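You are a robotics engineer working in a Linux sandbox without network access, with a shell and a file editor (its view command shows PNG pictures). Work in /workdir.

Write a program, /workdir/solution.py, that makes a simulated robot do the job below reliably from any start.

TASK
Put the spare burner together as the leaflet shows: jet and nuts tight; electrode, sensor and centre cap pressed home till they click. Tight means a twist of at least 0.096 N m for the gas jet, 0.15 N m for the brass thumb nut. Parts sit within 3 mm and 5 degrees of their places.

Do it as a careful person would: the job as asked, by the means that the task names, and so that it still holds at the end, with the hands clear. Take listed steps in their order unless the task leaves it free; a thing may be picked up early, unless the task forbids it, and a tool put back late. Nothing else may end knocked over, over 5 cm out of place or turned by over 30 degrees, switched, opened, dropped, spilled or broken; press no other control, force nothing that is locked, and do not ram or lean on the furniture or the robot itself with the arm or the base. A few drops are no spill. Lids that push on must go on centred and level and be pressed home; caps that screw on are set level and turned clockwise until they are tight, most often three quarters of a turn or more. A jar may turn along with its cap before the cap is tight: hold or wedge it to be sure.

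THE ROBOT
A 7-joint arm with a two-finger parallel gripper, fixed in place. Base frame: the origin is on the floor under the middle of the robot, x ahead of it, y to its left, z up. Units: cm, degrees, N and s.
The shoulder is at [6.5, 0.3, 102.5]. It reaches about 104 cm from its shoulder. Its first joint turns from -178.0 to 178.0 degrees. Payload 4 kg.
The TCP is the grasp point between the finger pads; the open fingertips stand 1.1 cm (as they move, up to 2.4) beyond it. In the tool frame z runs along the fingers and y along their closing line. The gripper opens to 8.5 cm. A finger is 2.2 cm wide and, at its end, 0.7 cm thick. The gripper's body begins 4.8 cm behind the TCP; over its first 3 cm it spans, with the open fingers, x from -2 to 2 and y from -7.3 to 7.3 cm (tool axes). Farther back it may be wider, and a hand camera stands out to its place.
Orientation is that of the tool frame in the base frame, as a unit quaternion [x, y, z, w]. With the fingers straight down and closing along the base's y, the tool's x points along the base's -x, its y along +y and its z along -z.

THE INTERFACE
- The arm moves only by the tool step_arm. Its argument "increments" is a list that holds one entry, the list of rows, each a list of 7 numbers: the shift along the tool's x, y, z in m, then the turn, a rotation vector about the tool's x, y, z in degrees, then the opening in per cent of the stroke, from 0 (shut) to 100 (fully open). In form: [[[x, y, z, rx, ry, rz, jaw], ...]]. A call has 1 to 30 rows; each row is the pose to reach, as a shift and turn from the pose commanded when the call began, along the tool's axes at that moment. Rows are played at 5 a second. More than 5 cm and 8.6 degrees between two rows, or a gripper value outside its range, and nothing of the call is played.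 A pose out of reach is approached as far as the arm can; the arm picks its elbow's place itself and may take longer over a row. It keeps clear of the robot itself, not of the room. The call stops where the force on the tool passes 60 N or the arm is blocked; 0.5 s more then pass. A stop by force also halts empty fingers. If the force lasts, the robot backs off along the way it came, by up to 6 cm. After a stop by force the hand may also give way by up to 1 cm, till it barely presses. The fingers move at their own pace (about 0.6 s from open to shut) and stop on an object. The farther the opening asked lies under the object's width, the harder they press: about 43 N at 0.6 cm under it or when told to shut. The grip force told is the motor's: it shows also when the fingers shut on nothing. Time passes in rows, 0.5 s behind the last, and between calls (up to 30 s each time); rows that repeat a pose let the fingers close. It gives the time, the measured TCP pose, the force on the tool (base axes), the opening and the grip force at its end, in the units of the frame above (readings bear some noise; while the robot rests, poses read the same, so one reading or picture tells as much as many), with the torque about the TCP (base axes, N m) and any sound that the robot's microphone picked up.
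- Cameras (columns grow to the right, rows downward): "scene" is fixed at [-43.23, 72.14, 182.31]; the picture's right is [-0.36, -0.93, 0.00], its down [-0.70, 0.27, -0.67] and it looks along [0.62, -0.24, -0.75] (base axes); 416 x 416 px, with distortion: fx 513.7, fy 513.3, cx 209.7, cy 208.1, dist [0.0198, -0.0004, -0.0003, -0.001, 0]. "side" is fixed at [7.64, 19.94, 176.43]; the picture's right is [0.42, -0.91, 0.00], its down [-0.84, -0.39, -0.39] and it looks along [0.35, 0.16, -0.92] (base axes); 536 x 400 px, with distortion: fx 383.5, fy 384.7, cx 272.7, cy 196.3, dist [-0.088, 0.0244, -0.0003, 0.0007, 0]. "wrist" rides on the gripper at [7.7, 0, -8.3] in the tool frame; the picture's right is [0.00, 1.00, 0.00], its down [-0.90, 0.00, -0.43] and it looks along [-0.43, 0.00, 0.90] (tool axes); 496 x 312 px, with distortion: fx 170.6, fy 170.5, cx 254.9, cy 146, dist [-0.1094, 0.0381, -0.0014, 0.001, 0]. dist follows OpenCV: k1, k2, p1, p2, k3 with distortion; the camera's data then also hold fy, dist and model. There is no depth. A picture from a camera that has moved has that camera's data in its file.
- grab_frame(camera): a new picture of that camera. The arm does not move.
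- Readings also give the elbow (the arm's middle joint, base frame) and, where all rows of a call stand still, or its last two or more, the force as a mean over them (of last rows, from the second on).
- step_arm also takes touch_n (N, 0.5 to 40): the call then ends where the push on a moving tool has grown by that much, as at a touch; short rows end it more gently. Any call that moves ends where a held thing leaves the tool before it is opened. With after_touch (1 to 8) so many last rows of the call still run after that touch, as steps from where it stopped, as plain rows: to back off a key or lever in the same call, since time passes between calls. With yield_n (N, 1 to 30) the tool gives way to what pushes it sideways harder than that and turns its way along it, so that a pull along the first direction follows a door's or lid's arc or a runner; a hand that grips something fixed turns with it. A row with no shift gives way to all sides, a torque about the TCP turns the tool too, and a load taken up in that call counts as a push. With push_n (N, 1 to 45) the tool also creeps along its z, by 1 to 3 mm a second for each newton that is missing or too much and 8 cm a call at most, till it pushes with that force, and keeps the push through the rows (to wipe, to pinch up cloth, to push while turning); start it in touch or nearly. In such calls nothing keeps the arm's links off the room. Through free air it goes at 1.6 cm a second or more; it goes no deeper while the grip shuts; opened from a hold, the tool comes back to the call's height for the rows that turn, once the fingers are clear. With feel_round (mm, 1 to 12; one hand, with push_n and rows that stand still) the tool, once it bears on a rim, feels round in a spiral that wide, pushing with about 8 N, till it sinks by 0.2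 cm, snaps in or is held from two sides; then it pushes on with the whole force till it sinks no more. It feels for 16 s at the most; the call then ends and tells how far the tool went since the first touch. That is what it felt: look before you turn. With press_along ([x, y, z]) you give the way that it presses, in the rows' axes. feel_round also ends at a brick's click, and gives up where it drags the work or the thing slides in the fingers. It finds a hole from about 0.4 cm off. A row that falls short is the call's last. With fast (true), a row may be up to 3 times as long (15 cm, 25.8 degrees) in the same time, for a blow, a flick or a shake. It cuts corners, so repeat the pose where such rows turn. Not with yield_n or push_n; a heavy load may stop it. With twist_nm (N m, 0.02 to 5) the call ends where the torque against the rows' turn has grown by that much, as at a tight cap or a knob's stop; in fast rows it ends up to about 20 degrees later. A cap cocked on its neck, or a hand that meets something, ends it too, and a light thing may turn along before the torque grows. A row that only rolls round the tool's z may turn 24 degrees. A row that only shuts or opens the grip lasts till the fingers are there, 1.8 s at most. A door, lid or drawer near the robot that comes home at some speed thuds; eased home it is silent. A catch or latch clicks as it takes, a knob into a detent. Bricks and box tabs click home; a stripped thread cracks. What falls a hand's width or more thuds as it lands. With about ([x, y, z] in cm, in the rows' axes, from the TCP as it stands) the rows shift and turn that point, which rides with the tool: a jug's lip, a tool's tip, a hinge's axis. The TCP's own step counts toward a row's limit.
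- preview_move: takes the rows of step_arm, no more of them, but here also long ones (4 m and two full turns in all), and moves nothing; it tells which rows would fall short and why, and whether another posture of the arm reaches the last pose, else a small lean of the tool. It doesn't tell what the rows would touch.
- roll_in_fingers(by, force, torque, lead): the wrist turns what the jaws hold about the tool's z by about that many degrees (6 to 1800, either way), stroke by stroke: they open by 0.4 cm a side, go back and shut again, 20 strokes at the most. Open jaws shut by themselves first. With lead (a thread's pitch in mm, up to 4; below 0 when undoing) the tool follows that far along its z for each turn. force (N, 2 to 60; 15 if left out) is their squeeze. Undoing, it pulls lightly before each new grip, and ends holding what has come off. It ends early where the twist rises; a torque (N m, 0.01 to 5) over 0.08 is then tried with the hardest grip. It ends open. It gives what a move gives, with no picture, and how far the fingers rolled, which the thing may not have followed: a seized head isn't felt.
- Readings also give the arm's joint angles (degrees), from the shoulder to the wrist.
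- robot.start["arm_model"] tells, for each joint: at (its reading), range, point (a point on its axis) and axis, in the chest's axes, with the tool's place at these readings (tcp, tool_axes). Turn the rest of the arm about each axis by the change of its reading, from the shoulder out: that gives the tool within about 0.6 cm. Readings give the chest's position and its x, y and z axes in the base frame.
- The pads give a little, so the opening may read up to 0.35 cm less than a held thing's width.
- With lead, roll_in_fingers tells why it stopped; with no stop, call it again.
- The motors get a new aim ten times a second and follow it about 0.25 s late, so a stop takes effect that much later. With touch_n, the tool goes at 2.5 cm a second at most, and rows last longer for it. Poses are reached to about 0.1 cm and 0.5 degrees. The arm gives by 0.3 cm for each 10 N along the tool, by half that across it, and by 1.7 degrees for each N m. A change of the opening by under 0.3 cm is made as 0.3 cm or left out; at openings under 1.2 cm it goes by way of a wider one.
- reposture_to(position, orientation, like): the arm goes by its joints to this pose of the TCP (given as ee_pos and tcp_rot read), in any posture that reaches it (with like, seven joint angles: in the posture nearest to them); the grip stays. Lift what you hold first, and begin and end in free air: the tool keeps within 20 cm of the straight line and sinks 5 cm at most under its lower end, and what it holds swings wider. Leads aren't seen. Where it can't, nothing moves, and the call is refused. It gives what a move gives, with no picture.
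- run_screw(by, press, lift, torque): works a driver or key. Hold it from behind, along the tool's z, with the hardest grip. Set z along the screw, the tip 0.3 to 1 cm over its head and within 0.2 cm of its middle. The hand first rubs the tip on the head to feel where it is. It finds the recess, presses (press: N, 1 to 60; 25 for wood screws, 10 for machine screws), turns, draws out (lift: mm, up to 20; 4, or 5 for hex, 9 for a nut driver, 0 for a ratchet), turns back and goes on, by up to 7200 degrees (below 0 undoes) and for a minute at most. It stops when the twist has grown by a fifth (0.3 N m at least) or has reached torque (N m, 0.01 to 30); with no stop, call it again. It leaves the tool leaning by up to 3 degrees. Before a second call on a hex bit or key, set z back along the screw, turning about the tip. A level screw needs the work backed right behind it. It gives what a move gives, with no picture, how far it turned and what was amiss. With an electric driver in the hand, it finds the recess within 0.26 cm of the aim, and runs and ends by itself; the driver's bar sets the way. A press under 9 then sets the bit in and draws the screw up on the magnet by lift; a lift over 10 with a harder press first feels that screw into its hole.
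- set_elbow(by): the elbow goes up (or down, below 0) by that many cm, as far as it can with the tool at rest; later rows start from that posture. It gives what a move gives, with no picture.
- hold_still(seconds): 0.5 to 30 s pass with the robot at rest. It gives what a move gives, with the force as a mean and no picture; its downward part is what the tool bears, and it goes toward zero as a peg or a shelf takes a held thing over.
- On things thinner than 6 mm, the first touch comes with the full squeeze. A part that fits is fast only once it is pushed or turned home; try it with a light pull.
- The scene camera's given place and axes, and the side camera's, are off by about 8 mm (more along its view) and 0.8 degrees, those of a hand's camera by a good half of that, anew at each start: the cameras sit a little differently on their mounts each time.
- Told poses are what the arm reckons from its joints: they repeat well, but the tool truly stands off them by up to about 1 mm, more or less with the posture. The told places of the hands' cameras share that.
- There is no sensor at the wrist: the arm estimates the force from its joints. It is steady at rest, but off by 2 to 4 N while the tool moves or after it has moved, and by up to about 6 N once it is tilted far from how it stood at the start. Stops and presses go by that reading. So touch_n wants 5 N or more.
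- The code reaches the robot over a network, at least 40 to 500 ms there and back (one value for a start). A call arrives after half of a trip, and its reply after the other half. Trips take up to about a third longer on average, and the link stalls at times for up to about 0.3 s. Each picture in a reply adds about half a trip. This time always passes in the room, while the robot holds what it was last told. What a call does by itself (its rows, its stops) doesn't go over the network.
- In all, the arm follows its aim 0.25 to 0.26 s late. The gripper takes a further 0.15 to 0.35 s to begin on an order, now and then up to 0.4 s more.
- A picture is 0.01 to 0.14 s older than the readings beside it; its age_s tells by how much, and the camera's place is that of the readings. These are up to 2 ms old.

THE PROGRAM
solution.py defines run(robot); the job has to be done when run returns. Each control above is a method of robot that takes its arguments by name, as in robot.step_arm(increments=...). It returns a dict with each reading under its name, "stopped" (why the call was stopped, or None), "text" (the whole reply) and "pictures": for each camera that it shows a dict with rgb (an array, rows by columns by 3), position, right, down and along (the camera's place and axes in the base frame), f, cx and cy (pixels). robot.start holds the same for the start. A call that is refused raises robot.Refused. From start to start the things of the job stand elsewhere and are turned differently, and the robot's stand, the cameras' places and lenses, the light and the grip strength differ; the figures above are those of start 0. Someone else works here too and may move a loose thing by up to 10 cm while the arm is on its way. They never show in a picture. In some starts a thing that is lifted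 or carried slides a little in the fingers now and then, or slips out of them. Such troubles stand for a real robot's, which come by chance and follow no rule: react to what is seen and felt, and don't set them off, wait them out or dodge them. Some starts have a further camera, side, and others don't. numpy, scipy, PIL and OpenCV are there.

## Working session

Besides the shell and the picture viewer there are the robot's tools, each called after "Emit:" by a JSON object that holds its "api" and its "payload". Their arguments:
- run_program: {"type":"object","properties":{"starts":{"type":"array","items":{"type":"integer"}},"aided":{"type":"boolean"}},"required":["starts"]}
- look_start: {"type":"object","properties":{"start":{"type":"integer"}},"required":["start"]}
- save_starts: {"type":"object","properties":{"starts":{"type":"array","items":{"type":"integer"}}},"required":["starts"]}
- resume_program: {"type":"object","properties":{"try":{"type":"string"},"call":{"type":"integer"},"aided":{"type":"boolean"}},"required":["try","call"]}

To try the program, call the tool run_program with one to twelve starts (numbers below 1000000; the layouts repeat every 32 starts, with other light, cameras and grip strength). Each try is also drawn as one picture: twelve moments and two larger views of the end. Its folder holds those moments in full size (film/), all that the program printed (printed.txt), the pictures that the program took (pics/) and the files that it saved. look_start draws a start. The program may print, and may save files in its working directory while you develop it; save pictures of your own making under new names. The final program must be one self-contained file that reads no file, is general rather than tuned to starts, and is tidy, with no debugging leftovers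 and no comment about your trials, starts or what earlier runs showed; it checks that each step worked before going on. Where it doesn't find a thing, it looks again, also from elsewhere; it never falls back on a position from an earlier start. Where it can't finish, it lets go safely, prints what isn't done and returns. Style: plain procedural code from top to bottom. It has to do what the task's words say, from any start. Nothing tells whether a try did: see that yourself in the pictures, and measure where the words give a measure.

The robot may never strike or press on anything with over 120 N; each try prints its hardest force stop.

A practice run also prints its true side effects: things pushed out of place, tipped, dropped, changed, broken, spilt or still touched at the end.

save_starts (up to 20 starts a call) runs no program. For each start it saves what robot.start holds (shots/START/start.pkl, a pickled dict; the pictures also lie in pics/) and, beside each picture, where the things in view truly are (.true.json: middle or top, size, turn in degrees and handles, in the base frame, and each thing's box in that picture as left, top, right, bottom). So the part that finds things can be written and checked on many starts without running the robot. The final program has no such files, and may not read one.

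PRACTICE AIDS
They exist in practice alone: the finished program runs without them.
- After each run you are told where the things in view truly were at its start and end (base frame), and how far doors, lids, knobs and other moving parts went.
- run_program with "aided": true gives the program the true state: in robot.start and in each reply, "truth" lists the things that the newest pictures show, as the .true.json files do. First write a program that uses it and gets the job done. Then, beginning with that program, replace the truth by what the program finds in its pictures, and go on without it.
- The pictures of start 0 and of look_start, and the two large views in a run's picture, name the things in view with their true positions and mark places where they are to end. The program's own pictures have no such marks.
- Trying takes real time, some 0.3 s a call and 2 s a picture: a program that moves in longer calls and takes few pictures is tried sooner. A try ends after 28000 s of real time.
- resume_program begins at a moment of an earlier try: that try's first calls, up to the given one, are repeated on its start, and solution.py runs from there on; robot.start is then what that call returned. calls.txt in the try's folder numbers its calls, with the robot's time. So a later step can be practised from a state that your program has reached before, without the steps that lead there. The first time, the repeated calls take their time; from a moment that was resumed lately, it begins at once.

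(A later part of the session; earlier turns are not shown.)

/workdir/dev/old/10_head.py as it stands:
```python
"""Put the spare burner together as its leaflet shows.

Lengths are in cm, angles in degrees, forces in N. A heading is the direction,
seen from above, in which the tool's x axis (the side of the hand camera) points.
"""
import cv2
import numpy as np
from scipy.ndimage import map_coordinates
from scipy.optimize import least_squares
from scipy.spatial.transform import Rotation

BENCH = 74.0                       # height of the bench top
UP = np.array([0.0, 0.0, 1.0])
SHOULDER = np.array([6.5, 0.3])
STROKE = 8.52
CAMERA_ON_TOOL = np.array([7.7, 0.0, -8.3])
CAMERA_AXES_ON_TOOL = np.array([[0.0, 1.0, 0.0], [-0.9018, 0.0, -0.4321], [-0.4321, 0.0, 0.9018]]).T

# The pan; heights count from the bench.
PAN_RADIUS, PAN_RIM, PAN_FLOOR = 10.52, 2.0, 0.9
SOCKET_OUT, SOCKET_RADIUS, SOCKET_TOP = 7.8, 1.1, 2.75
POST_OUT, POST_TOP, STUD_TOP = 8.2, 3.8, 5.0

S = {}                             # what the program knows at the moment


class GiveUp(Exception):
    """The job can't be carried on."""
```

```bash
_trace('likeness',True); _trace('sink',True); _trace('choose_grip',False)
_trace('height_seen',True,lambda:_true(STEPS[len(S['done'])][0],S['pose']))
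_trace('pick_up',True,lambda:_true(STEPS[len(S['done'])][0],S['pose']))
_trace('note_slide',False,lambda:_short(held_part())+f' mid {middle_of(held_part())} '+_true(S['held']['name'],S['pose']))
_trace('pan_has_moved',False,lambda:str(S['pan'])); _trace('find_pan',False,lambda:f"{S['mount']} {S['pan']} "+_true('burner pan',S['pan']))
_trace('survey',False,lambda:'\n     '+'\n     '.join(_short(t)+' '+_true(t['name'],t['foot']) for t in S['loose']))
class _Spy:
    def __init__(s,r): s.r=r; s.start=r.start; s.Refused=r.Refused; s.n=0; s.T={}; s.see(r.start); s.last=r.start
    def see(s,rep):
        if rep.get('truth'):
            for n in {t['name'] for t in rep['truth']}:
                new=[t for t in rep['truth'] if t['name']==n]; old=s.T.get(n,[])
                s.T[n]=new+([max(old,key=lambda t:gap(t['centre'],new[0]['centre']))] if n==NUT and len(new)==1 and old else [])
            s.now=sum(s.T.values(),[])
    def __getattr__(s,name):
        f=getattr(s.r,name)
        def call(**k):
            try: rep=f(**k)
            except s.Refused as e: print('  REFUSED',name,e); raise
            s.n+=1; s.see(rep)
            if 'ee_pos' in rep:
                s.last=l=rep; R=Rotation.from_quat(l['tcp_rot']).as_matrix()
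                ex=[t for t in l['text'].split('\n') if t.split(':')[0] not in ('time_s','ee_pos','tcp_rot','ft_force','wrist_torque','opening','gripper_force','joint angles','elbow','chest position','chest axes',"joints allow a turn about the tool's z of",'mean force','stops so far')]
                print(f"  #{s.n} {_who().split('<')[0] if name=='step_arm' else name} t={l['time_s']} p={l['ee_pos']} h={heading_of(R[:,1])+90:.1f} F={l['ft_force']} o={l['opening']} g={l['gripper_force']} q3,7={l['joint angles'][2]:.0f},{l['joint angles'][6]:.0f} {ex or ''}".replace("the force on the tool changed by as much as was asked; the commanded pose now lies on the row's line, as far along as the tool got",'TOUCH'))
            for n,p in (rep.get('pictures') or {}).items():
                _PICS.append(dict(n=s.n,cam=n,tag=_who(),pic=p,reading={a:b for a,b in s.last.items() if a not in('pictures','text','truth')},truth=rep.get('truth'),state=_pk.loads(_pk.dumps({a:b for a,b in S.items() if a not in('robot','reading')}))))
                print(f"  #{s.n} pic[{len(_PICS)-1}] {_who()}")
            return rep
        return call
_run=run
def run(robot):
    t=_t.time(); spy=_Spy(robot)
    try: _run(spy)
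    finally:
        _pk.dump(dict(pics=_PICS,start_truth=robot.start.get('truth'),mount=S.get('mount'),pan=S.get('pan'),grey=S.get('grey')),open('log.pkl','wb')); print('real',_t.time()-t,'cpu',_t.process_time())
E
cat > dev/t.py <<'E'
exec(open('/workdir/dev/h.py').read())
# offline checks of height_seen thresholds and close-up likeness on the aided runs
E={}
for run in sorted(os.listdir('runs')):
    if not run.startswith('016'): continue
    d=load(run); P=d['pics']; views=[cam_of(p) for p in P[1:6]]; S['done']=[]
    floor=[colours(cam, at(S["pan"], PAN_FLOOR) + circle(5, 0)[None, :, :3]) for cam in views]; S["grey"]=np.median(np.vstack([l[s] for l,s in floor]),0)
    for i,p in enumerate(P):
        if p['tag'].startswith('up '):
            n=p['tag'][3:]; step=min([s for s in STEPS if s[0]==n],key=lambda s:gap(on_pan(*s[1:],0),p['reading']['ee_pos'])); cam=cam_of(p); t=truth(p,n,on_pan(*step[1:],0))
            things=with_details(seated(step,PARTS[n]['seat']))[:1+(n==RING)]; th=align([cam],things,np.eye(3,6),(.12,.06),(.12,.06),(1.3,.05))[0]
            ok=t and gap(t['centre'],things[0]['foot'])<.4; pcs=refine([cam],align([cam],pan_pieces(S['pan']),SLIDE_AND_TURN,(.8,.1),(.8,.1),(3,.5)),SLIDE_AND_TURN)
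            E.setdefault(n,[]).append(f"{th['foot'][2]-things[0]['foot'][2]:.2f}/{likeness([cam],th):.2f}"+('' if ok else '!'))
        if p['tag'].startswith('over '):
            cam=cam_of(p); pcs=refine([cam],align([cam],pan_pieces(S['pan']),SLIDE_AND_TURN,(.8,.1),(.8,.1),(3,.5)),SLIDE_AND_TURN); q=pan_pose(pcs,S['pan'])
            E.setdefault('pan '+p['tag'][5:],[]).append(f"{gap(q,S['pan']):.2f},{q[2]-S['pan'][2]:.1f}/{support([cam],pcs)[0]:.2f}")
        if p['tag'].startswith('lift '):
            n=p['tag'][5:]; t=truth(P[i-3],n,P[i-1]['reading']['ee_pos']); a,b=cam_of(P[i-3]),cam_of(P[i-2]); th=standing(n)[0]; th['foot'][:2]=t['foot'][:2]+.3; th=measure(a,th)
            E.setdefault('pick '+n,[]).append(f"{likeness([a],th):.2f}/{likeness([b],align([b],[th],SLIDE,(.2,.05),(.2,.05))[0]):.2f}"+(f"({wrap(heading_of(th['frame'][:,0])-t['yaw'],DETAILS[n][1]):.1f})" if n in DETAILS else ''))
for n in sorted(E): print(n,' '.join(E[n][:10] if ' nut' in n and n!=NUT else E[n]))
E
python3 dev/t.py 2>&1 | grep -v Warn
```

```text
air sleeve -0.05/0.67 0.00/0.55 0.00/0.55 -0.15/0.61 0.00/0.62 -0.25/0.66 -0.20/0.65 -0.10/0.63 -0.35/0.03
brass thumb nut -0.05/0.64 0.00/0.65 0.20/0.56 0.10/0.55 -0.15/0.47 -0.10/0.62 -0.10/0.64 -0.05/0.58 -0.05/0.53 0.10/0.55 0.10/0.53 -0.05/0.61 -0.80/0.02! -1.00/0.01! 0.25/0.46 0.10/0.65 -1.15/0.01! 0.05/0.55
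burner ring 0.00/0.69 0.05/0.64 0.10/0.69 -0.05/0.70 0.00/0.73 -0.05/0.67 0.10/0.67 0.00/0.68 0.10/0.69
centre cap 0.85/0.31 0.40/0.37 0.50/0.31 0.80/0.32 0.40/0.30 0.35/0.35 -0.25/0.37 0.40/0.35
flame sensor -0.25/0.29 0.00/0.38 -0.15/0.28 -0.30/0.32 -0.10/0.35 0.15/0.32 -0.15/0.33
gas jet -0.35/0.39 0.40/0.42 0.20/0.43 0.40/0.43 0.25/0.44 -0.05/0.49 -0.10/0.42 0.20/0.56 0.25/0.45
pan air sleeve 0.03,0.0/0.61 0.01,-0.0/0.61 0.01,-0.0/0.59 0.06,-0.0/0.59 0.04,-0.1/0.63 0.03,-0.1/0.62 0.05,-0.1/0.63 0.04,-0.1/0.63 0.11,0.1/0.61
pan brass thumb nut 0.03,0.2/0.45 0.08,0.1/0.30 0.08,-0.1/0.54 0.15,0.4/0.37 0.06,-0.1/0.43 0.03,0.0/0.31 0.03,-0.1/0.46 0.03,0.0/0.30 0.04,0.0/0.45 0.09,0.1/0.29
pan burner ring 0.01,-0.0/0.35 0.06,-0.0/0.42 0.02,0.0/0.35 0.04,0.0/0.38 0.07,-0.1/0.37 0.02,-0.1/0.36 0.01,0.2/0.35 0.03,-0.0/0.39 0.06,0.1/0.37
pan centre cap 0.06,0.2/0.41 0.05,0.4/0.50 0.01,0.0/0.41 0.07,-0.0/0.41 0.08,-0.4/0.39 0.02,-0.2/0.41 0.07,-0.3/0.36 0.09,-0.1/0.48
pan flame sensor 0.09,-0.2/0.53 0.08,-0.1/0.53 0.10,-0.1/0.53 0.13,-0.2/0.52 0.10,-0.2/0.53 0.06,-0.2/0.55 0.07,-0.1/0.55
pan gas jet 0.03,0.0/0.65 0.03,0.1/0.67 0.02,0.0/0.61 0.07,0.1/0.68 0.03,0.1/0.67 0.02,0.0/0.66 0.03,0.0/0.66 0.07,-0.1/0.64 0.20,0.2/0.69
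pan spark electrode 0.04,0.1/0.60 0.03,0.1/0.60 0.06,0.1/0.61 0.06,0.2/0.58 0.03,0.1/0.63 0.06,-0.0/0.60 0.07,0.1/0.61
pan spark guard 0.05,-2.8/0.25 0.13,-1.4/0.31 0.05,-2.1/0.29 0.06,-2.1/0.30 0.02,-2.4/0.27 0.03,-3.0/0.34 0.04,-2.5/0.31 0.10,-1.7/0.35
pick air sleeve 0.64/0.60 0.69/0.47 0.66/0.43 0.69/0.52 0.65/0.46 0.67/0.49 0.68/0.52 0.69/0.49 0.66/0.51
pick brass thumb nut 0.66/0.63 0.59/0.63 0.66/0.57 0.60/0.63 0.67/0.60 0.68/0.58 0.67/0.59 0.69/0.60 0.63/0.57 0.62/0.59
pick burner ring 0.78/0.60(-0.2) 0.77/0.64(1.0) 0.73/0.54(0.6) 0.76/0.62(-0.2) 0.74/0.61(0.2) 0.76/0.59(0.2) 0.70/0.62(-0.0) 0.80/0.56(0.1) 0.77/0.64(1.4)
pick centre cap 0.71/0.74 0.74/0.75 0.72/0.73 0.73/0.74 0.72/0.75 0.74/0.74 0.72/0.75 0.72/0.74
pick flame sensor 0.59/0.41 0.56/0.37 0.64/0.42 0.64/0.41 0.67/0.46 0.67/0.38 0.59/0.44
pick gas jet 0.44/0.54(0.1) 0.52/0.54(-0.2) 0.43/0.50(-6.0) 0.50/0.51(-0.8) 0.48/0.53(0.8) 0.57/0.54(-14.5) 0.42/0.52(-1.6) 0.53/0.56(3.7) 0.48/0.49(1.8)
pick spark electrode 0.59/0.51 0.60/0.52 0.51/0.49 0.58/0.48 0.54/0.47 0.57/0.52 0.53/0.52
pick spark guard 0.48/0.49 0.48/0.61 0.62/0.52 0.46/0.51 0.61/0.58 0.52/0.70 0.52/0.50 0.49/0.53
spark electrode -0.40/0.37 -0.55/0.37 0.00/0.33 0.20/0.30 0.00/0.37 -0.25/0.36 -0.30/0.41
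spark guard -0.05/0.65 -0.30/0.55 -0.15/0.60 -0.20/0.61 -0.25/0.61 0.05/0.63 -0.25/0.62 -0.20/0.54
```

```bash
cd /workdir && ls src dev runs | head -100 && wc -l src/*.py && cat src/10_head.py src/20_cam.py
```

```text
dev:
R.pkl
ba.py
base.py
build.py
cal1.py
cal3.npy
cal_016_start0.npy
cal_016_start1.npy
cal_016_start10.npy
cal_016_start11.npy
cal_016_start12.npy
cal_016_start2.npy
cal_016_start4.npy
cal_016_start5.npy
cal_016_start6.npy
cal_016_start7.npy
cal_016_start8.npy
cal_016_start9.npy
data.py
draw.py
geo.py
h.py
lib.py
m_scene0.png
m_scene1.png
m_side0.png
m_side1.png
main_aided.py
main_data.py
mont.py
old
p.sh
prof.py
rh.py
sheet.py
t.py
t2.py
t_cal.py
t_pan.py
tr.py
v.png
wrap.py
zoom.py

runs:
002_start1
004_start3
005_start3
006_start3
007_start3
008_start3
009_start3
010_start3
011_start3
012_start3
013_start3
014_start3
015_start0
015_start5
016_start0
016_start1
016_start10
016_start11
016_start12
016_start2
016_start4
016_start5
016_start6
016_start7
016_start8
016_start9

src:
10_head.py
20_cam.py
22_edges.py
25_arm.py
30_pan.py
40_parts.py
50_grip.py
60_fit.py
90_run.py
   80 src/10_head.py
  127 src/20_cam.py
  160 src/22_edges.py
  187 src/25_arm.py
  157 src/30_pan.py
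  118 src/40_parts.py
  204 src/50_grip.py
  159 src/60_fit.py
   19 src/90_run.py
 1211 total
"""Put the spare burner together as its leaflet shows.

The hand camera measures the pan and the parts by matching their shapes to the edges in its
pictures. Each part is then picked up, set on its place, made fast and looked at once more.

Lengths are in cm, angles in degrees, forces in N. Heights count from the bench top. A heading is
the direction, seen from above, in which the tool's x axis (the side of the hand camera) points.
"""
import cv2
import numpy as np
from scipy.ndimage import map_coordinates
from scipy.optimize import least_squares
from scipy.spatial.transform import Rotation

BENCH = 74.0
UP = np.array([0.0, 0.0, 1.0])
SHOULDER = np.array([6.5, 0.3, 102.5])
UPPER_ARM, FOREARM, WRIST_TO_TCP = 42.1, 31.4, 31.0
STROKE = 8.52
CAMERA_ON_TOOL = np.array([7.7, 0.0, -8.3])
CAMERA_AXES_ON_TOOL = np.array([[0.0, 1.0, 0.0], [-0.9018, 0.0, -0.4321], [-0.4321, 0.0, 0.9018]]).T

PAN_RADIUS, PAN_FLOOR, SOCKET_OUT, SOCKET_TOP, POST_OUT, HOLDER_TOP = 10.55, 0.9, 7.8, 2.8, 8.2, 2.0

JET, SLEEVE, ELECTRODE, SENSOR = "gas jet", "air sleeve", "spark electrode", "flame sensor"
RING, NUT, CAP, GUARD = "burner ring", "brass thumb nut", "centre cap", "spark guard"
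PROBES = (ELECTRODE, SENSOR)

# Half sections of the round things as (radius, height): out along the foot, then up the outside.
SECTIONS = {
    JET: [[(0.45, 0), (1.1, 0), (1.1, 0.9), (0.93, 0.95), (0.4, 1.8), (0, 1.8)]],
    SLEEVE: [[(1.6, 0), (1.9, 0), (1.9, 2.8), (1.62, 2.8)]],
    ELECTRODE: [[(0, 0), (0.3, 0), (0.3, 1.4), (0.65, 1.4), (0.62, 3.85), (0.1, 4.0), (0.1, 4.9), (0, 4.9)]],
    SENSOR: [[(0, 0), (0.3, 0), (0.3, 1.4), (0.65, 1.4), (0.65, 2.95), (0.3, 3.1), (0.27, 4.9), (0, 5.1)]],
    RING: [[(4.8, 0.7), (5.55, 0.6), (5.55, 1.2), (4.75, 1.2)], [(0, 0), (1.72, 0), (1.72, 2.3), (0, 2.3)],
           [(0, 2.3), (0.9, 2.3), (0.9, 3.0), (0, 3.0)]],
    NUT: [[(0.36, 0), (0.95, 0), (0.95, 0.45), (1.22, 0.45), (1.22, 2.12), (0.36, 2.12)]],
    CAP: [[(0, 0), (2.42, 0), (2.42, 0.9), (0, 1.4)]],
    GUARD: [[(0, 0), (1.42, 0), (1.39, 6.1), (0, 6.2)]],
    "pan": [[(0, 0), (10.52, 0), (10.55, 2.1), (10.14, 2.1), (9.85, 0.95), (0, 0.95)],
            [(0, 0.95), (1.52, 0.95), (1.43, 1.5), (0, 1.5)], [(0, 1.5), (0.4, 1.5), (0.4, 2.4), (0, 2.4)]],
    "socket": [[(0.42, 0.9), (1.09, 0.9), (1.09, 2.8), (0.42, 2.8)]],
    "post": [[(0, 0.9), (0.87, 0.9), (0.79, 3.73), (0, 3.73)], [(0, 3.73), (0.23, 3.73), (0.23, 5.0), (0, 5.0)]],
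}

# width: between the fingers. grip: the fingertips' height over the foot. entry, meet, seat: the foot's
# height where it strikes when it is off centre, where it comes to rest when it is on, and when it is home.
# lead, torque: for screwing. shoulder: where a push fit can be pressed from above.
PARTS = {
    JET: dict(width=2.15, grip=0.2, entry=2.4, meet=1.98, seat=1.5, lead=1.5, torque=0.2),
    SLEEVE: dict(width=3.75, grip=1.2, entry=1.5, meet=0.92, seat=0.92),
    ELECTRODE: dict(width=1.3, grip=1.85, entry=2.8, meet=1.62, seat=1.55, shoulder=4.0),
    SENSOR: dict(width=1.3, grip=1.85, entry=2.8, meet=1.62, seat=1.55, shoulder=3.1),
    RING: dict(width=3.6, grip=1.5, entry=5.0, meet=3.76, seat=3.76),
    NUT: dict(width=2.4, grip=1.1, entry=5.0, meet=4.74, seat=4.1, lead=1.0, torque=0.28),
    CAP: dict(width=4.8, grip=0.25, entry=6.85, meet=6.38, seat=6.2, shoulder=1.4),
    GUARD: dict(width=2.9, grip=4.5, entry=2.8, meet=0.9, seat=0.9),
}

# For each part a ring on it (radius, height), and the bounds of the colour seen there. A colour is the
# logarithm of red over green, of green over blue, and of the brightness, all against the pan's floor.
BRASS = ([-0.05, 0.45, -0.7], [0.35, 1.5, 1.5])
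COLOURS = {
    JET: (0.6, 0.9, BRASS), NUT: (0.75, 1.5, BRASS), RING: (0.4, 2.8, BRASS),
    SLEEVE: (1.2, 1.5, ([-0.25, -0.25, -0.6], [0.35, 0.4, 1.2])),
    GUARD: (0.8, 4.0, ([-0.25, -0.25, -0.4], [0.25, 0.3, 1.5])),
    CAP: (1.5, 1.0, ([-0.2, -0.2, -0.7], [0.15, 0.15, 0.4])),
    ELECTRODE: (0.2, 2.7, ([-0.2, -0.15, 0.55], [0.2, 0.2, 2.0])),
    SENSOR: (0.3, 2.2, ([0.4, 0.3, -0.8], [1.1, 1.2, 0.6])),
}

# The leaflet's steps: a part and its place, out toward the orange socket and to the left of that.
STEPS = [(JET, 0, 0), (SLEEVE, 0, 0), (ELECTRODE, -SOCKET_OUT, 0), (SENSOR, SOCKET_OUT, 0), (RING, 0, 0),
         (NUT, 0, POST_OUT), (NUT, 0, -POST_OUT), (CAP, 0, 0), (GUARD, -SOCKET_OUT, 0)]

S = {}                             # what the program knows at the moment


class GiveUp(Exception):
    """The job can't be carried on."""


# ---------------------------------------------------------------- geometry and cameras

def unit(v):
    return v / np.maximum(np.linalg.norm(v, axis=-1, keepdims=True), 1e-9)


def level(angle):
    """The level unit vector with this heading."""
    a = np.radians(angle)
    return np.stack([np.cos(a), np.sin(a), np.zeros_like(a)], -1)


def heading_of(v):
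    return float(np.degrees(np.arctan2(v[1], v[0])))


def wrap(angle, period=360.0):
    return (angle + period / 2) % period - period / 2


def at(place, height):
    """The point at this height over the bench, straight over or under place."""
    return np.array([place[0], place[1], BENCH + height])


def gap(a, b):
    """Distance seen from above."""
    return float(np.hypot(a[0] - b[0], a[1] - b[1]))


def turn(vector):
    return Rotation.from_rotvec(vector, degrees=True).as_matrix()


def fingertip(opening):
    """How far the fingertips stand beyond the TCP at this opening."""
    return float(np.sqrt(5.7 ** 2 - (opening / 2 - 0.55) ** 2) - 3.23)


def camera(picture, opening=None):
    """A picture with its lens and pose. The opening is given for the hand camera alone."""
    left, _, right = np.linalg.svd(np.column_stack([picture["right"], picture["down"], picture["along"]]))
    rgb = cv2.GaussianBlur(picture["rgb"].astype(np.float32), (0, 0), 0.6)
    cam = {"told": (np.array(picture["position"], float), left @ right),
           "lens": np.array([[picture["f"], 0, picture["cx"]],
                             [0, picture.get("fy", picture["f"]), picture["cy"]], [0, 0, 1]], float),
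           "dist": np.array(picture.get("dist", np.zeros(5)), float)}
    cam["origin"], cam["axes"] = cam["told"]
    free = np.ones(rgb.shape[:2], np.float32)
    if opening is not None:
        cam["tool"] = cam["axes"] @ CAMERA_AXES_ON_TOOL.T
        cam["tcp"] = cam["origin"] - cam["tool"] @ CAMERA_ON_TOOL
        remount(cam, S["mount"])
        free = clear_of_hand(cam, free.shape, opening)
    # Both maps end with a layer that tells where the room is seen. The first holds the colours'
    # logarithms, the second the edges' directions as the cosine and sine of twice their angle.
    light = np.log(rgb + 15)
    dx, dy = cv2.Sobel(light, -1, 1, 0) / 8, cv2.Sobel(light, -1, 0, 1) / 8
    scale = free / ((dx * dx + dy * dy).sum(2) + 0.08 ** 2)
    cam["light"] = np.dstack([light, free])
    cam["grain"] = np.dstack([(dx * dx - dy * dy).sum(2) * scale, 2 * (dx * dy).sum(2) * scale, free])
    return cam


def remount(cam, mount):
    """Correct the told pose by how the camera truly sits: a shift and a turn in its own axes."""
    origin, axes = cam["told"]
    cam["origin"], cam["axes"] = origin + axes @ mount[:3], axes @ turn(mount[3:6])


def project(cam, points):
    """Pixels of points; those far outside the field of view come out as NaN."""
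    q = (points - cam["origin"]) @ cam["axes"]
    depth = np.where(q[..., 2] > 0.5, q[..., 2], np.nan)
    x, y = q[..., 0] / depth, q[..., 1] / depth
    r = x * x + y * y
    k1, k2, p1, p2, k3 = cam["dist"]
    scale = np.where(r < 4.0, 1 + r * (k1 + r * (k2 + r * k3)), np.nan)
    lens = cam["lens"]
    return np.stack([lens[0, 0] * (x * scale + 2 * p1 * x * y + p2 * (r + 2 * x * x)) + lens[0, 2],
                     lens[1, 1] * (y * scale + 2 * p2 * x * y + p1 * (r + 2 * y * y)) + lens[1, 2]], -1)


def hand_boxes(opening):
    """Boxes that hold the gripper, as lower and upper corners in the tool frame."""
    tip, inner = fingertip(opening), opening / 2
    boxes = [([-2.1, -4.0, -9.0], [2.1, 4.0, -4.7]), ([-3.9, -4.0, -12.0], [3.9, 4.0, -6.2])]
    for low, high in (([-1.15, inner - 0.05, tip - 3.9], [1.15, inner + 0.8, tip + 0.05]),
                      ([-1.5, inner + 0.2, tip - 4.6], [1.5, inner + 1.7, tip - 3.3]),
                      ([-2.0, min(inner, 0.6 + 0.35 * inner), -8.0], [2.0, inner + 2.6, tip - 5.0]),
                      ([-1.5, inner + 0.5, -8.0], [1.5, max(inner + 3.3, 6.2), tip - 4.8])):
        boxes += [(low, high), ([low[0], -high[1], low[2]], [high[0], -low[1], high[2]])]
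    return np.array(boxes)


def clear_of_hand(cam, shape, opening):
    """The mask of the hand camera's pixels that the gripper doesn't cover."""
    pixels = np.stack(np.meshgrid(np.arange(0.5, shape[1], 2), np.arange(0.5, shape[0], 2)), -1)
    flat = cv2.undistortPoints(pixels.reshape(-1, 1, 2), cam["lens"], cam["dist"]).reshape(-1, 2)
    rays = np.column_stack([flat, np.ones(len(flat))]) @ cam["axes"].T @ cam["tool"] + 1e-9
    eye = (cam["origin"] - cam["tcp"]) @ cam["tool"]
    covered = np.zeros(len(rays), bool)
    for low, high in hand_boxes(opening):
        a, b = (low - eye) / rays, (high - eye) / rays
        covered |= np.maximum(np.minimum(a, b).max(1), 0) < np.maximum(a, b).min(1)
    free = cv2.resize((~covered).reshape(pixels.shape[:2]).astype(np.float32), shape[::-1],
                      interpolation=cv2.INTER_NEAREST)
    return cv2.erode(free, np.ones((3, 3), np.uint8))


def sample(layers, pixels):
    """A map's values at a two-dimensional array of pixels; zero off the picture."""
    return cv2.remap(layers, np.nan_to_num(pixels, nan=-9.0).astype(np.float32), None, cv2.INTER_LINEAR)


def colours(cam, points):
    """The colours' logarithms at a two-dimensional array of points, and which of these are seen."""
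    values = sample(cam["light"], project(cam, points))
    return values[..., :3], values[..., 3] > 0.99


def lattice(*ranges):
    """All combinations of values; each range gives the reach to both sides of zero, and the step."""
    values = [np.arange(-round(reach / step), round(reach / step) + 1) * step for reach, step in ranges]
    return np.stack(np.meshgrid(*values, indexing="ij"), -1)
```

```bash
cd /workdir && cat src/22_edges.py src/25_arm.py
```

```text
# ---------------------------------------------------------------- shapes and their outlines
# A thing has a name, a foot (the middle of its underside), a frame whose z is its axis, and a
# floor: the height under which it can't be seen. Edges are rows of a point and a direction.

def upright(name, foot, yaw=0.0, floor=-1.0):
    return {"name": name, "foot": np.array(foot, float), "frame": turn(yaw * UP), "floor": floor}


def circle(radius, height, middle=0.0):
    angles = np.linspace(0, 360, int(np.clip(14 * radius, 6, 48)), endpoint=False)
    return np.hstack([radius * level(angles) + [middle, 0, height], level(angles + 90)])


def line(start, end, spacing=0.4):
    start, end = np.array(start, float), np.array(end, float)
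    count = int(np.linalg.norm(end - start) / spacing) + 1
    points = start + (np.arange(count)[:, None] + 0.5) / count * (end - start)
    return np.hstack([points, np.tile(unit(end - start), (count, 1))])


def make_shape(sections, edges=()):
    """The rims, the flanks' points and a map of the solid for a body of revolution."""
    edges, flanks, solid = list(edges), [np.zeros((0, 6))], np.zeros((150, 240), np.uint8)
    for section in sections:
        cv2.fillPoly(solid, [np.round(20 * np.array(section) + [0, 4]).astype(np.int32)], 1)
        edges += [circle(radius, height) for radius, height in section if radius > 0.2]
        flanks += [line((a[0], 0, a[1]), (b[0], 0, b[1])) for a, b in zip(section, section[1:])
                   if b[1] - a[1] > 0.5 and b[0] > 0.2]
    edges, flanks = np.vstack(edges), np.vstack(flanks)
    skin = np.vstack([edges] + [circle(radius, height) for radius, _, height in flanks[::2, :3]])[:, :3]
    return {"edges": edges, "flanks": flanks, "solid": cv2.erode(solid, np.ones((3, 3))), "skin": skin,
            "radius": skin[:, 0].max(), "height": max([0] + [h for section in sections for _, h in section])}


SHAPES = {name: make_shape(sections) for name, sections in SECTIONS.items()}
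SHAPES["flats"] = make_shape([], [line(1.21 * level(a - 30.0) + 0.95 * UP, 1.21 * level(a + 30.0) + 0.95 * UP, 0.25)
                                  for a in range(0, 360, 60)])
SHAPES["lugs"] = make_shape([], [circle(0.37, 0.3, end * POST_OUT) for end in (1, -1)] * 2
                            + [line((end * 6, side * 1.1, 0.3), (end * POST_OUT, side * 1.1, 0.3), 0.3)
                               for end in (1, -1) for side in (1, -1)])
DETAILS = {JET: ("flats", 60), RING: ("lugs", 180)}      # what shows a part's turn, and its period


def middle_of(thing):
    return thing["foot"] + thing["frame"][:, 2] * SHAPES[thing["name"]]["height"] / 2


def skin_of(thing):
    """Points all over a thing."""
    names = [thing["name"]] + ["lugs"] * (thing["name"] == RING)
    return thing["foot"] + np.vstack([SHAPES[name]["skin"] for name in names]) @ thing["frame"].T


def outline(things, eye):
    """The points and directions of the edges that the things show to an eye."""
    found = []
    for thing in things:
        shape, view = SHAPES[thing["name"]], (eye - thing["foot"]) @ thing["frame"]
        flanks = shape["flanks"][shape["flanks"][:, 0] < 0.75 * np.hypot(*view[:2])]
        edges = [shape["edges"]]
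        for side in (1, -1):
            out = level(heading_of(view) + side * np.degrees(np.arccos(flanks[:, 0] / np.hypot(*view[:2]))))
            edges.append(np.hstack([flanks[:, 0:1] * out + flanks[:, 2:3] * UP,
                                    flanks[:, 3:4] * out + flanks[:, 5:6] * UP]))
        points, directions = np.hsplit(np.vstack(edges), 2)
        way = points[:, None] + unit(view - points)[:, None] * np.geomspace(0.15, 7, 14)[:, None]
        hidden = sample(shape["solid"], 20 * np.dstack([np.hypot(way[..., 0], way[..., 1]), way[..., 2]]) + [0, 4])
        points, directions = thing["foot"] + points @ thing["frame"].T, directions @ thing["frame"].T
        found.append(np.hstack([points, directions])[~hidden.any(1) & (points[:, 2] > BENCH + thing["floor"] - 0.1)])
    return np.hsplit(np.vstack(found), 2)


# ---------------------------------------------------------------- matching outlines to pictures
# A motion is a shift and a turn (a rotation vector about the first thing's foot), six numbers.

SHIFT_X, SHIFT_Y, SHIFT_Z, TURN_X, TURN_Y, TURN_Z = np.eye(6)
SLIDE = np.array([SHIFT_X, SHIFT_Y])
SLIDE_AND_TURN = np.array([SHIFT_X, SHIFT_Y, TURN_Z])


def displaced(points, motion, pivot):
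    return pivot + motion[:3] + (points - pivot) @ turn(motion[3:]).T


def moved(things, motion):
    return [{**thing, "foot": displaced(thing["foot"], motion, things[0]["foot"]),
             "frame": turn(motion[3:]) @ thing["frame"]} for thing in things]


def with_details(thing):
    return [thing] + [{**thing, "name": DETAILS[name][0]} for name in DETAILS if name == thing["name"]]


def edge_normals(cam, points, directions):
    pixels = project(cam, points)
    along = np.nan_to_num(unit(project(cam, points + 0.02 * directions) - pixels))
    return pixels, np.column_stack([-along[:, 1], along[:, 0]])


def support(views, things, motions=(SHIFT_X,), amounts=np.zeros((1, 1))):
    """How well the pictures' edges follow the things' outline (1 at best), for rows of small motions."""
    total, count = np.zeros(len(amounts)), 12.0
    for cam in views:
        points, directions = outline(things, cam["origin"])
        if len(points) == 0:
            continue
        pixels, normals = edge_normals(cam, points, directions)
        slopes = [(project(cam, displaced(points, 0.1 * m, things[0]["foot"])) - pixels).ravel() * 10 for m in motions]
        grain = sample(cam["grain"], pixels + (amounts @ slopes).reshape(len(amounts), -1, 2))
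        total += grain[..., 0] @ (normals[:, 0] ** 2 - normals[:, 1] ** 2) + grain[..., 1] @ (2 * normals.prod(1))
        count += grain[..., 2].sum(1)
    return total / count


def align(views, things, motions, *ranges):
    """Move the things to the best supported place on a lattice of motions."""
    amounts = lattice(*ranges).reshape(-1, len(ranges))
    return moved(things, amounts[support(views, things, motions, amounts).argmax()] @ motions)


def find_edges(cam, things, span):
    """Search up to span pixels across the outline for the picture's edges.

    Returns the outline's points, the edges' pixels, their normals and how much each is to be trusted.
    """
    points, directions = outline(things, cam["origin"])
    pixels, normals = edge_normals(cam, points, directions)
    steps = np.arange(-span - 1, span + 1.01, 0.25)
    across = np.nan_to_num(pixels[:, None] + normals[:, None] * steps[:, None], nan=-9.0)
    layers = np.stack([map_coordinates(cam["light"][..., c], [across[..., 1], across[..., 0]], order=1)
                       for c in range(4)], -1)
    colour = np.exp(layers[..., :3])
    strength, steps = np.linalg.norm(colour[:, 4:] - colour[:, :-4], axis=2), steps[2:-2]
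    peak = np.zeros(strength.shape, bool)
    peak[:, 2:-2] = (strength[:, 2:-2] >= strength[:, 1:-3]) & (strength[:, 2:-2] > strength[:, 3:-1])
    merit = np.sqrt(strength) * peak * np.exp(-0.5 * (steps / (0.8 * span)) ** 2)
    k, i = np.clip(merit.argmax(1), 2, len(steps) - 3), np.arange(len(pixels))
    before, top, after = strength[i, k - 2], strength[i, k], strength[i, k + 2]
    offset = steps[k] + 0.25 * np.clip((before - after) / np.minimum(before - 2 * top + after, -1e-6), -1, 1)
    trust = np.clip((top - 3) / 8, 0, 1) * peak[i, k] * (layers[..., 3].min(1) > 0.99)
    return points, np.nan_to_num(pixels + normals * offset[:, None]), normals, trust


def edge_misses(cam, edges, motion, pivot):
    """How far across their edges the moved points lie, in pixels, weighted by trust."""
    points, pixels, normals, trust = edges
    return np.nan_to_num(((project(cam, displaced(points, motion, pivot)) - pixels) * normals).sum(1)) * trust


def refine(views, things, motions):
    """Move things that are nearly in place onto the edges, to a fraction of a pixel."""
    for span in (2.0, 1.25):
        found = [(cam, find_edges(cam, things, span)) for cam in views]
        fit = least_squares(lambda x: np.concatenate([0.3 * x] + [edge_misses(cam, edges, x @ motions, things[0]["foot"])
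                                                                  for cam, edges in found]),
                            np.zeros(len(motions)), loss="soft_l1", f_scale=0.3, max_nfev=15)
        things = moved(things, fit.x @ motions)
    return things


# ---------------------------------------------------------------- moving the arm
# A pose is [x, y, z, heading, pitch]. The pitch turns the tool about its closing line: above 0
# the fingers point toward the camera's side. The heading isn't wrapped, as the wrist has its ends.

def tool_axes(heading, pitch=0.0):
    x = level(heading)
    return np.column_stack([x, np.cross(-UP, x), -UP]) @ turn([0, pitch, 0])


def measured():
    """The TCP and the tool's axes as last read."""
    return np.array(S["reading"]["ee_pos"], float), Rotation.from_quat(S["reading"]["tcp_rot"]).as_matrix()


def outward(place):
    """The heading from the shoulder to a place."""
    return heading_of(np.array(place[:2]) - SHOULDER[:2])


def take_reading(reply):
    S["reading"] = reply
    S["snaps"] += any(line.startswith("heard") and ("snap" in line or "click" in line)
                      for line in reply["text"].splitlines())
    return reply


def resync():
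    """Take the measured pose for the commanded one."""
    tcp, axes = measured()
    guess = outward(tcp) + S["reading"]["joint angles"][6]
    heading = guess + wrap(heading_of(axes[:, 1]) + 90 - guess)
    pitch = np.degrees(np.arctan2(axes[:, 2] @ level(heading), -axes[2, 2]))
    S["aim"], S["pose"] = (tcp, axes), np.array([*tcp, heading, pitch])


def play(poses, openings, **options):
    """Run one call through these poses; True if it got to the last one."""
    origin, axes = S["aim"]
    rows = []
    for pose, opening in zip(poses, openings):
        spin = Rotation.from_matrix(axes.T @ tool_axes(*pose[3:])).as_rotvec(degrees=True)
        rows.append([*((pose[:3] - origin) @ axes / 100), *spin, np.clip(100 * opening / STROKE, 0, 100)])
    reply = take_reading(S["robot"].step_arm(increments=[np.array(rows).tolist()], **options))
    S["opening"] = openings[-1]
    tcp, now = measured()
    goal, goal_axes = poses[-1][:3], tool_axes(*poses[-1][3:])
    miss = Rotation.from_matrix(goal_axes.T @ now).as_rotvec(degrees=True)
    arrived = not reply["stopped"] and np.linalg.norm(tcp - goal) < 0.6 and np.linalg.norm(miss) < 3
    if arrived and "push_n" not in options:
        # The joints settle a little off each time, so the reading only nudges the reckoning.
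        S["aim"], S["pose"] = (goal + 0.25 * (tcp - goal), goal_axes @ turn(0.25 * miss)), poses[-1].copy()
    else:
        resync()
    return arrived


def move(*waypoints, opening=None, pace=4.0, **options):
    """Go through waypoints at pace cm a row; what a waypoint leaves out stays as it is."""
    opening = S["opening"] if opening is None else opening
    poses, last = [], S["pose"]
    for waypoint in waypoints:
        goal = np.concatenate([waypoint, last[len(waypoint):]])
        count = int(max(np.linalg.norm(goal[:3] - last[:3]) / pace, np.linalg.norm(goal[3:] - last[3:]) / 7.5)) + 1
        poses += list(np.linspace(last, goal, count + 1)[1:])
        last = goal
    for first in range(0, len(poses), 22):
        batch = poses[first:first + 22]
        if not play(batch, [opening] * len(batch), **options):
            return False
    return True


def descend(goal, pace=0.5):
    """Go down to a pose, but stop at a touch; True if nothing was in the way."""
    for _ in range(3):
        before = S["pose"][2]
        if move(goal, pace=pace, touch_n=7):
            return True
        if before - S["pose"][2] < 0.25:
            break
    return False


def nudge(shift):
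    """Shift the commanded pose, wherever the tool is being held."""
    origin, axes = S["aim"]
    row = np.array([*(shift @ axes / 100), 0, 0, 0, 100 * S["opening"] / STROKE])
    take_reading(S["robot"].step_arm(increments=[[row.tolist()]]))
    S["aim"], S["pose"] = (origin + shift, axes), S["pose"] + [*shift, 0, 0]


def carried(spot):
    """Where a point that rides with the tool is."""
    tcp, axes = measured()
    return tcp + axes @ spot


def sink(spot, goal, force):
    """Lower a point of the tool along the plumb line through goal, in small corrected steps.

    It ends at goal, at a snap, or where it pushes with that force; then the push is taken off.
    """
    snaps, drift = S["snaps"], np.zeros(3)
    for _ in range(45):
        before = carried(spot)
        if before[2] <= goal[2] or S["snaps"] > snaps:
            break
        aside = np.clip(drift + 0.7 * (goal - before) * [1, 1, 0], -0.25, 0.25) - drift
        drift += aside
        nudge(aside - 0.14 * UP)
        excess = S["reading"]["ft_force"][2] - S["idle force"] - force
        if excess > 4 or (excess > 0 and before[2] - carried(spot)[2] < 0.06):
            break
    reached, strain = carried(spot), measured()[0][2] - S["pose"][2]
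    if strain > 0.2:
        nudge((strain - 0.1) * UP)
    return reached


def set_fingers(opening):
    play([S["pose"]] * 2, [opening] * 2)
    return S["reading"]["opening"]


def stand_tall(place, heading):
    """Go by the joints to a high pose with the elbow straight up."""
    like = [outward(place), 20, 0, 90, 0, 70, heading - outward(place)]
    try:
        take_reading(S["robot"].reposture_to(
            position=[float(v) for v in place], like=[float(v) for v in like],
            orientation=Rotation.from_matrix(tool_axes(heading)).as_quat().tolist()))
        resync()
    except S["robot"].Refused:
        move([*S["pose"][:2], max(S["pose"][2], place[2])], [*place, heading, 0.0])


def raise_elbow():
    """Turns swing the elbow aside, and the arm's small errors change with it; so set it upright again."""
    if abs(S["reading"]["joint angles"][2]) > 15:
        try:
            take_reading(S["robot"].set_elbow(by=30))
            resync()
        except S["robot"].Refused:
            pass


def travel(goal, opening=None, height=11.0):
    """Go up to a height, across, and down to a pose. On the way across the tool doesn't lean far."""
    here, top = S["pose"], max(BENCH + height, goal[2])
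    legs = [[*here[:2], max(top, here[2])]] * bool(here[2] < top - 0.3)
    if abs(here[4]) > 25 and (gap(here, goal) > 2 or abs(here[3] - goal[3]) > 5):
        legs.append([*here[:2], max(top, here[2]), here[3], np.clip(here[4], -10, 25)])
    if abs(goal[4]) > 25 and (gap(here, goal) > 2 or abs(here[3] - goal[3]) > 5):
        legs.append([*goal[:2], top, goal[3], np.clip(goal[4], -10, 25)])
    if legs:
        move(*legs, pace=3.0)
    move([*goal[:2], top, *goal[3:]], opening=opening, pace=3.0)
    raise_elbow()
    return move(goal, pace=2.0)


def look():
    return camera(S["robot"].grab_frame(camera="wrist")["pictures"]["wrist"], S["reading"]["opening"])


def reachable(pose):
    """Whether the arm, elbow up, gets to this pose with some room left in its joints."""
    fingers = tool_axes(*pose[3:])[:, 2]
    wrist = pose[:3] - WRIST_TO_TCP * fingers
    span = np.linalg.norm(wrist - SHOULDER)
    if not 25.5 < span < UPPER_ARM + FOREARM - 1.5 or abs(pose[3] - outward(wrist)) > 145:
        return False
    dip = np.arccos((span ** 2 + FOREARM ** 2 - UPPER_ARM ** 2) / (2 * span * FOREARM))
    slope = np.arcsin((wrist[2] - SHOULDER[2]) / span) - dip
    return (np.cos(slope) * level(outward(wrist)) + np.sin(slope) * UP) @ fingers > np.cos(np.radians(110))


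def within_reach(place, heading):
    """The upright pose nearest to this place that the arm gets to."""
    for step in sorted(range(-20, 21), key=abs):
        pose = np.array([*(place + step * level(outward(place))), heading, 0.0])
        pose[3] = outward(pose) + np.clip(heading - outward(pose), -140, 140)
        if reachable(pose):
            break
    return pose
```

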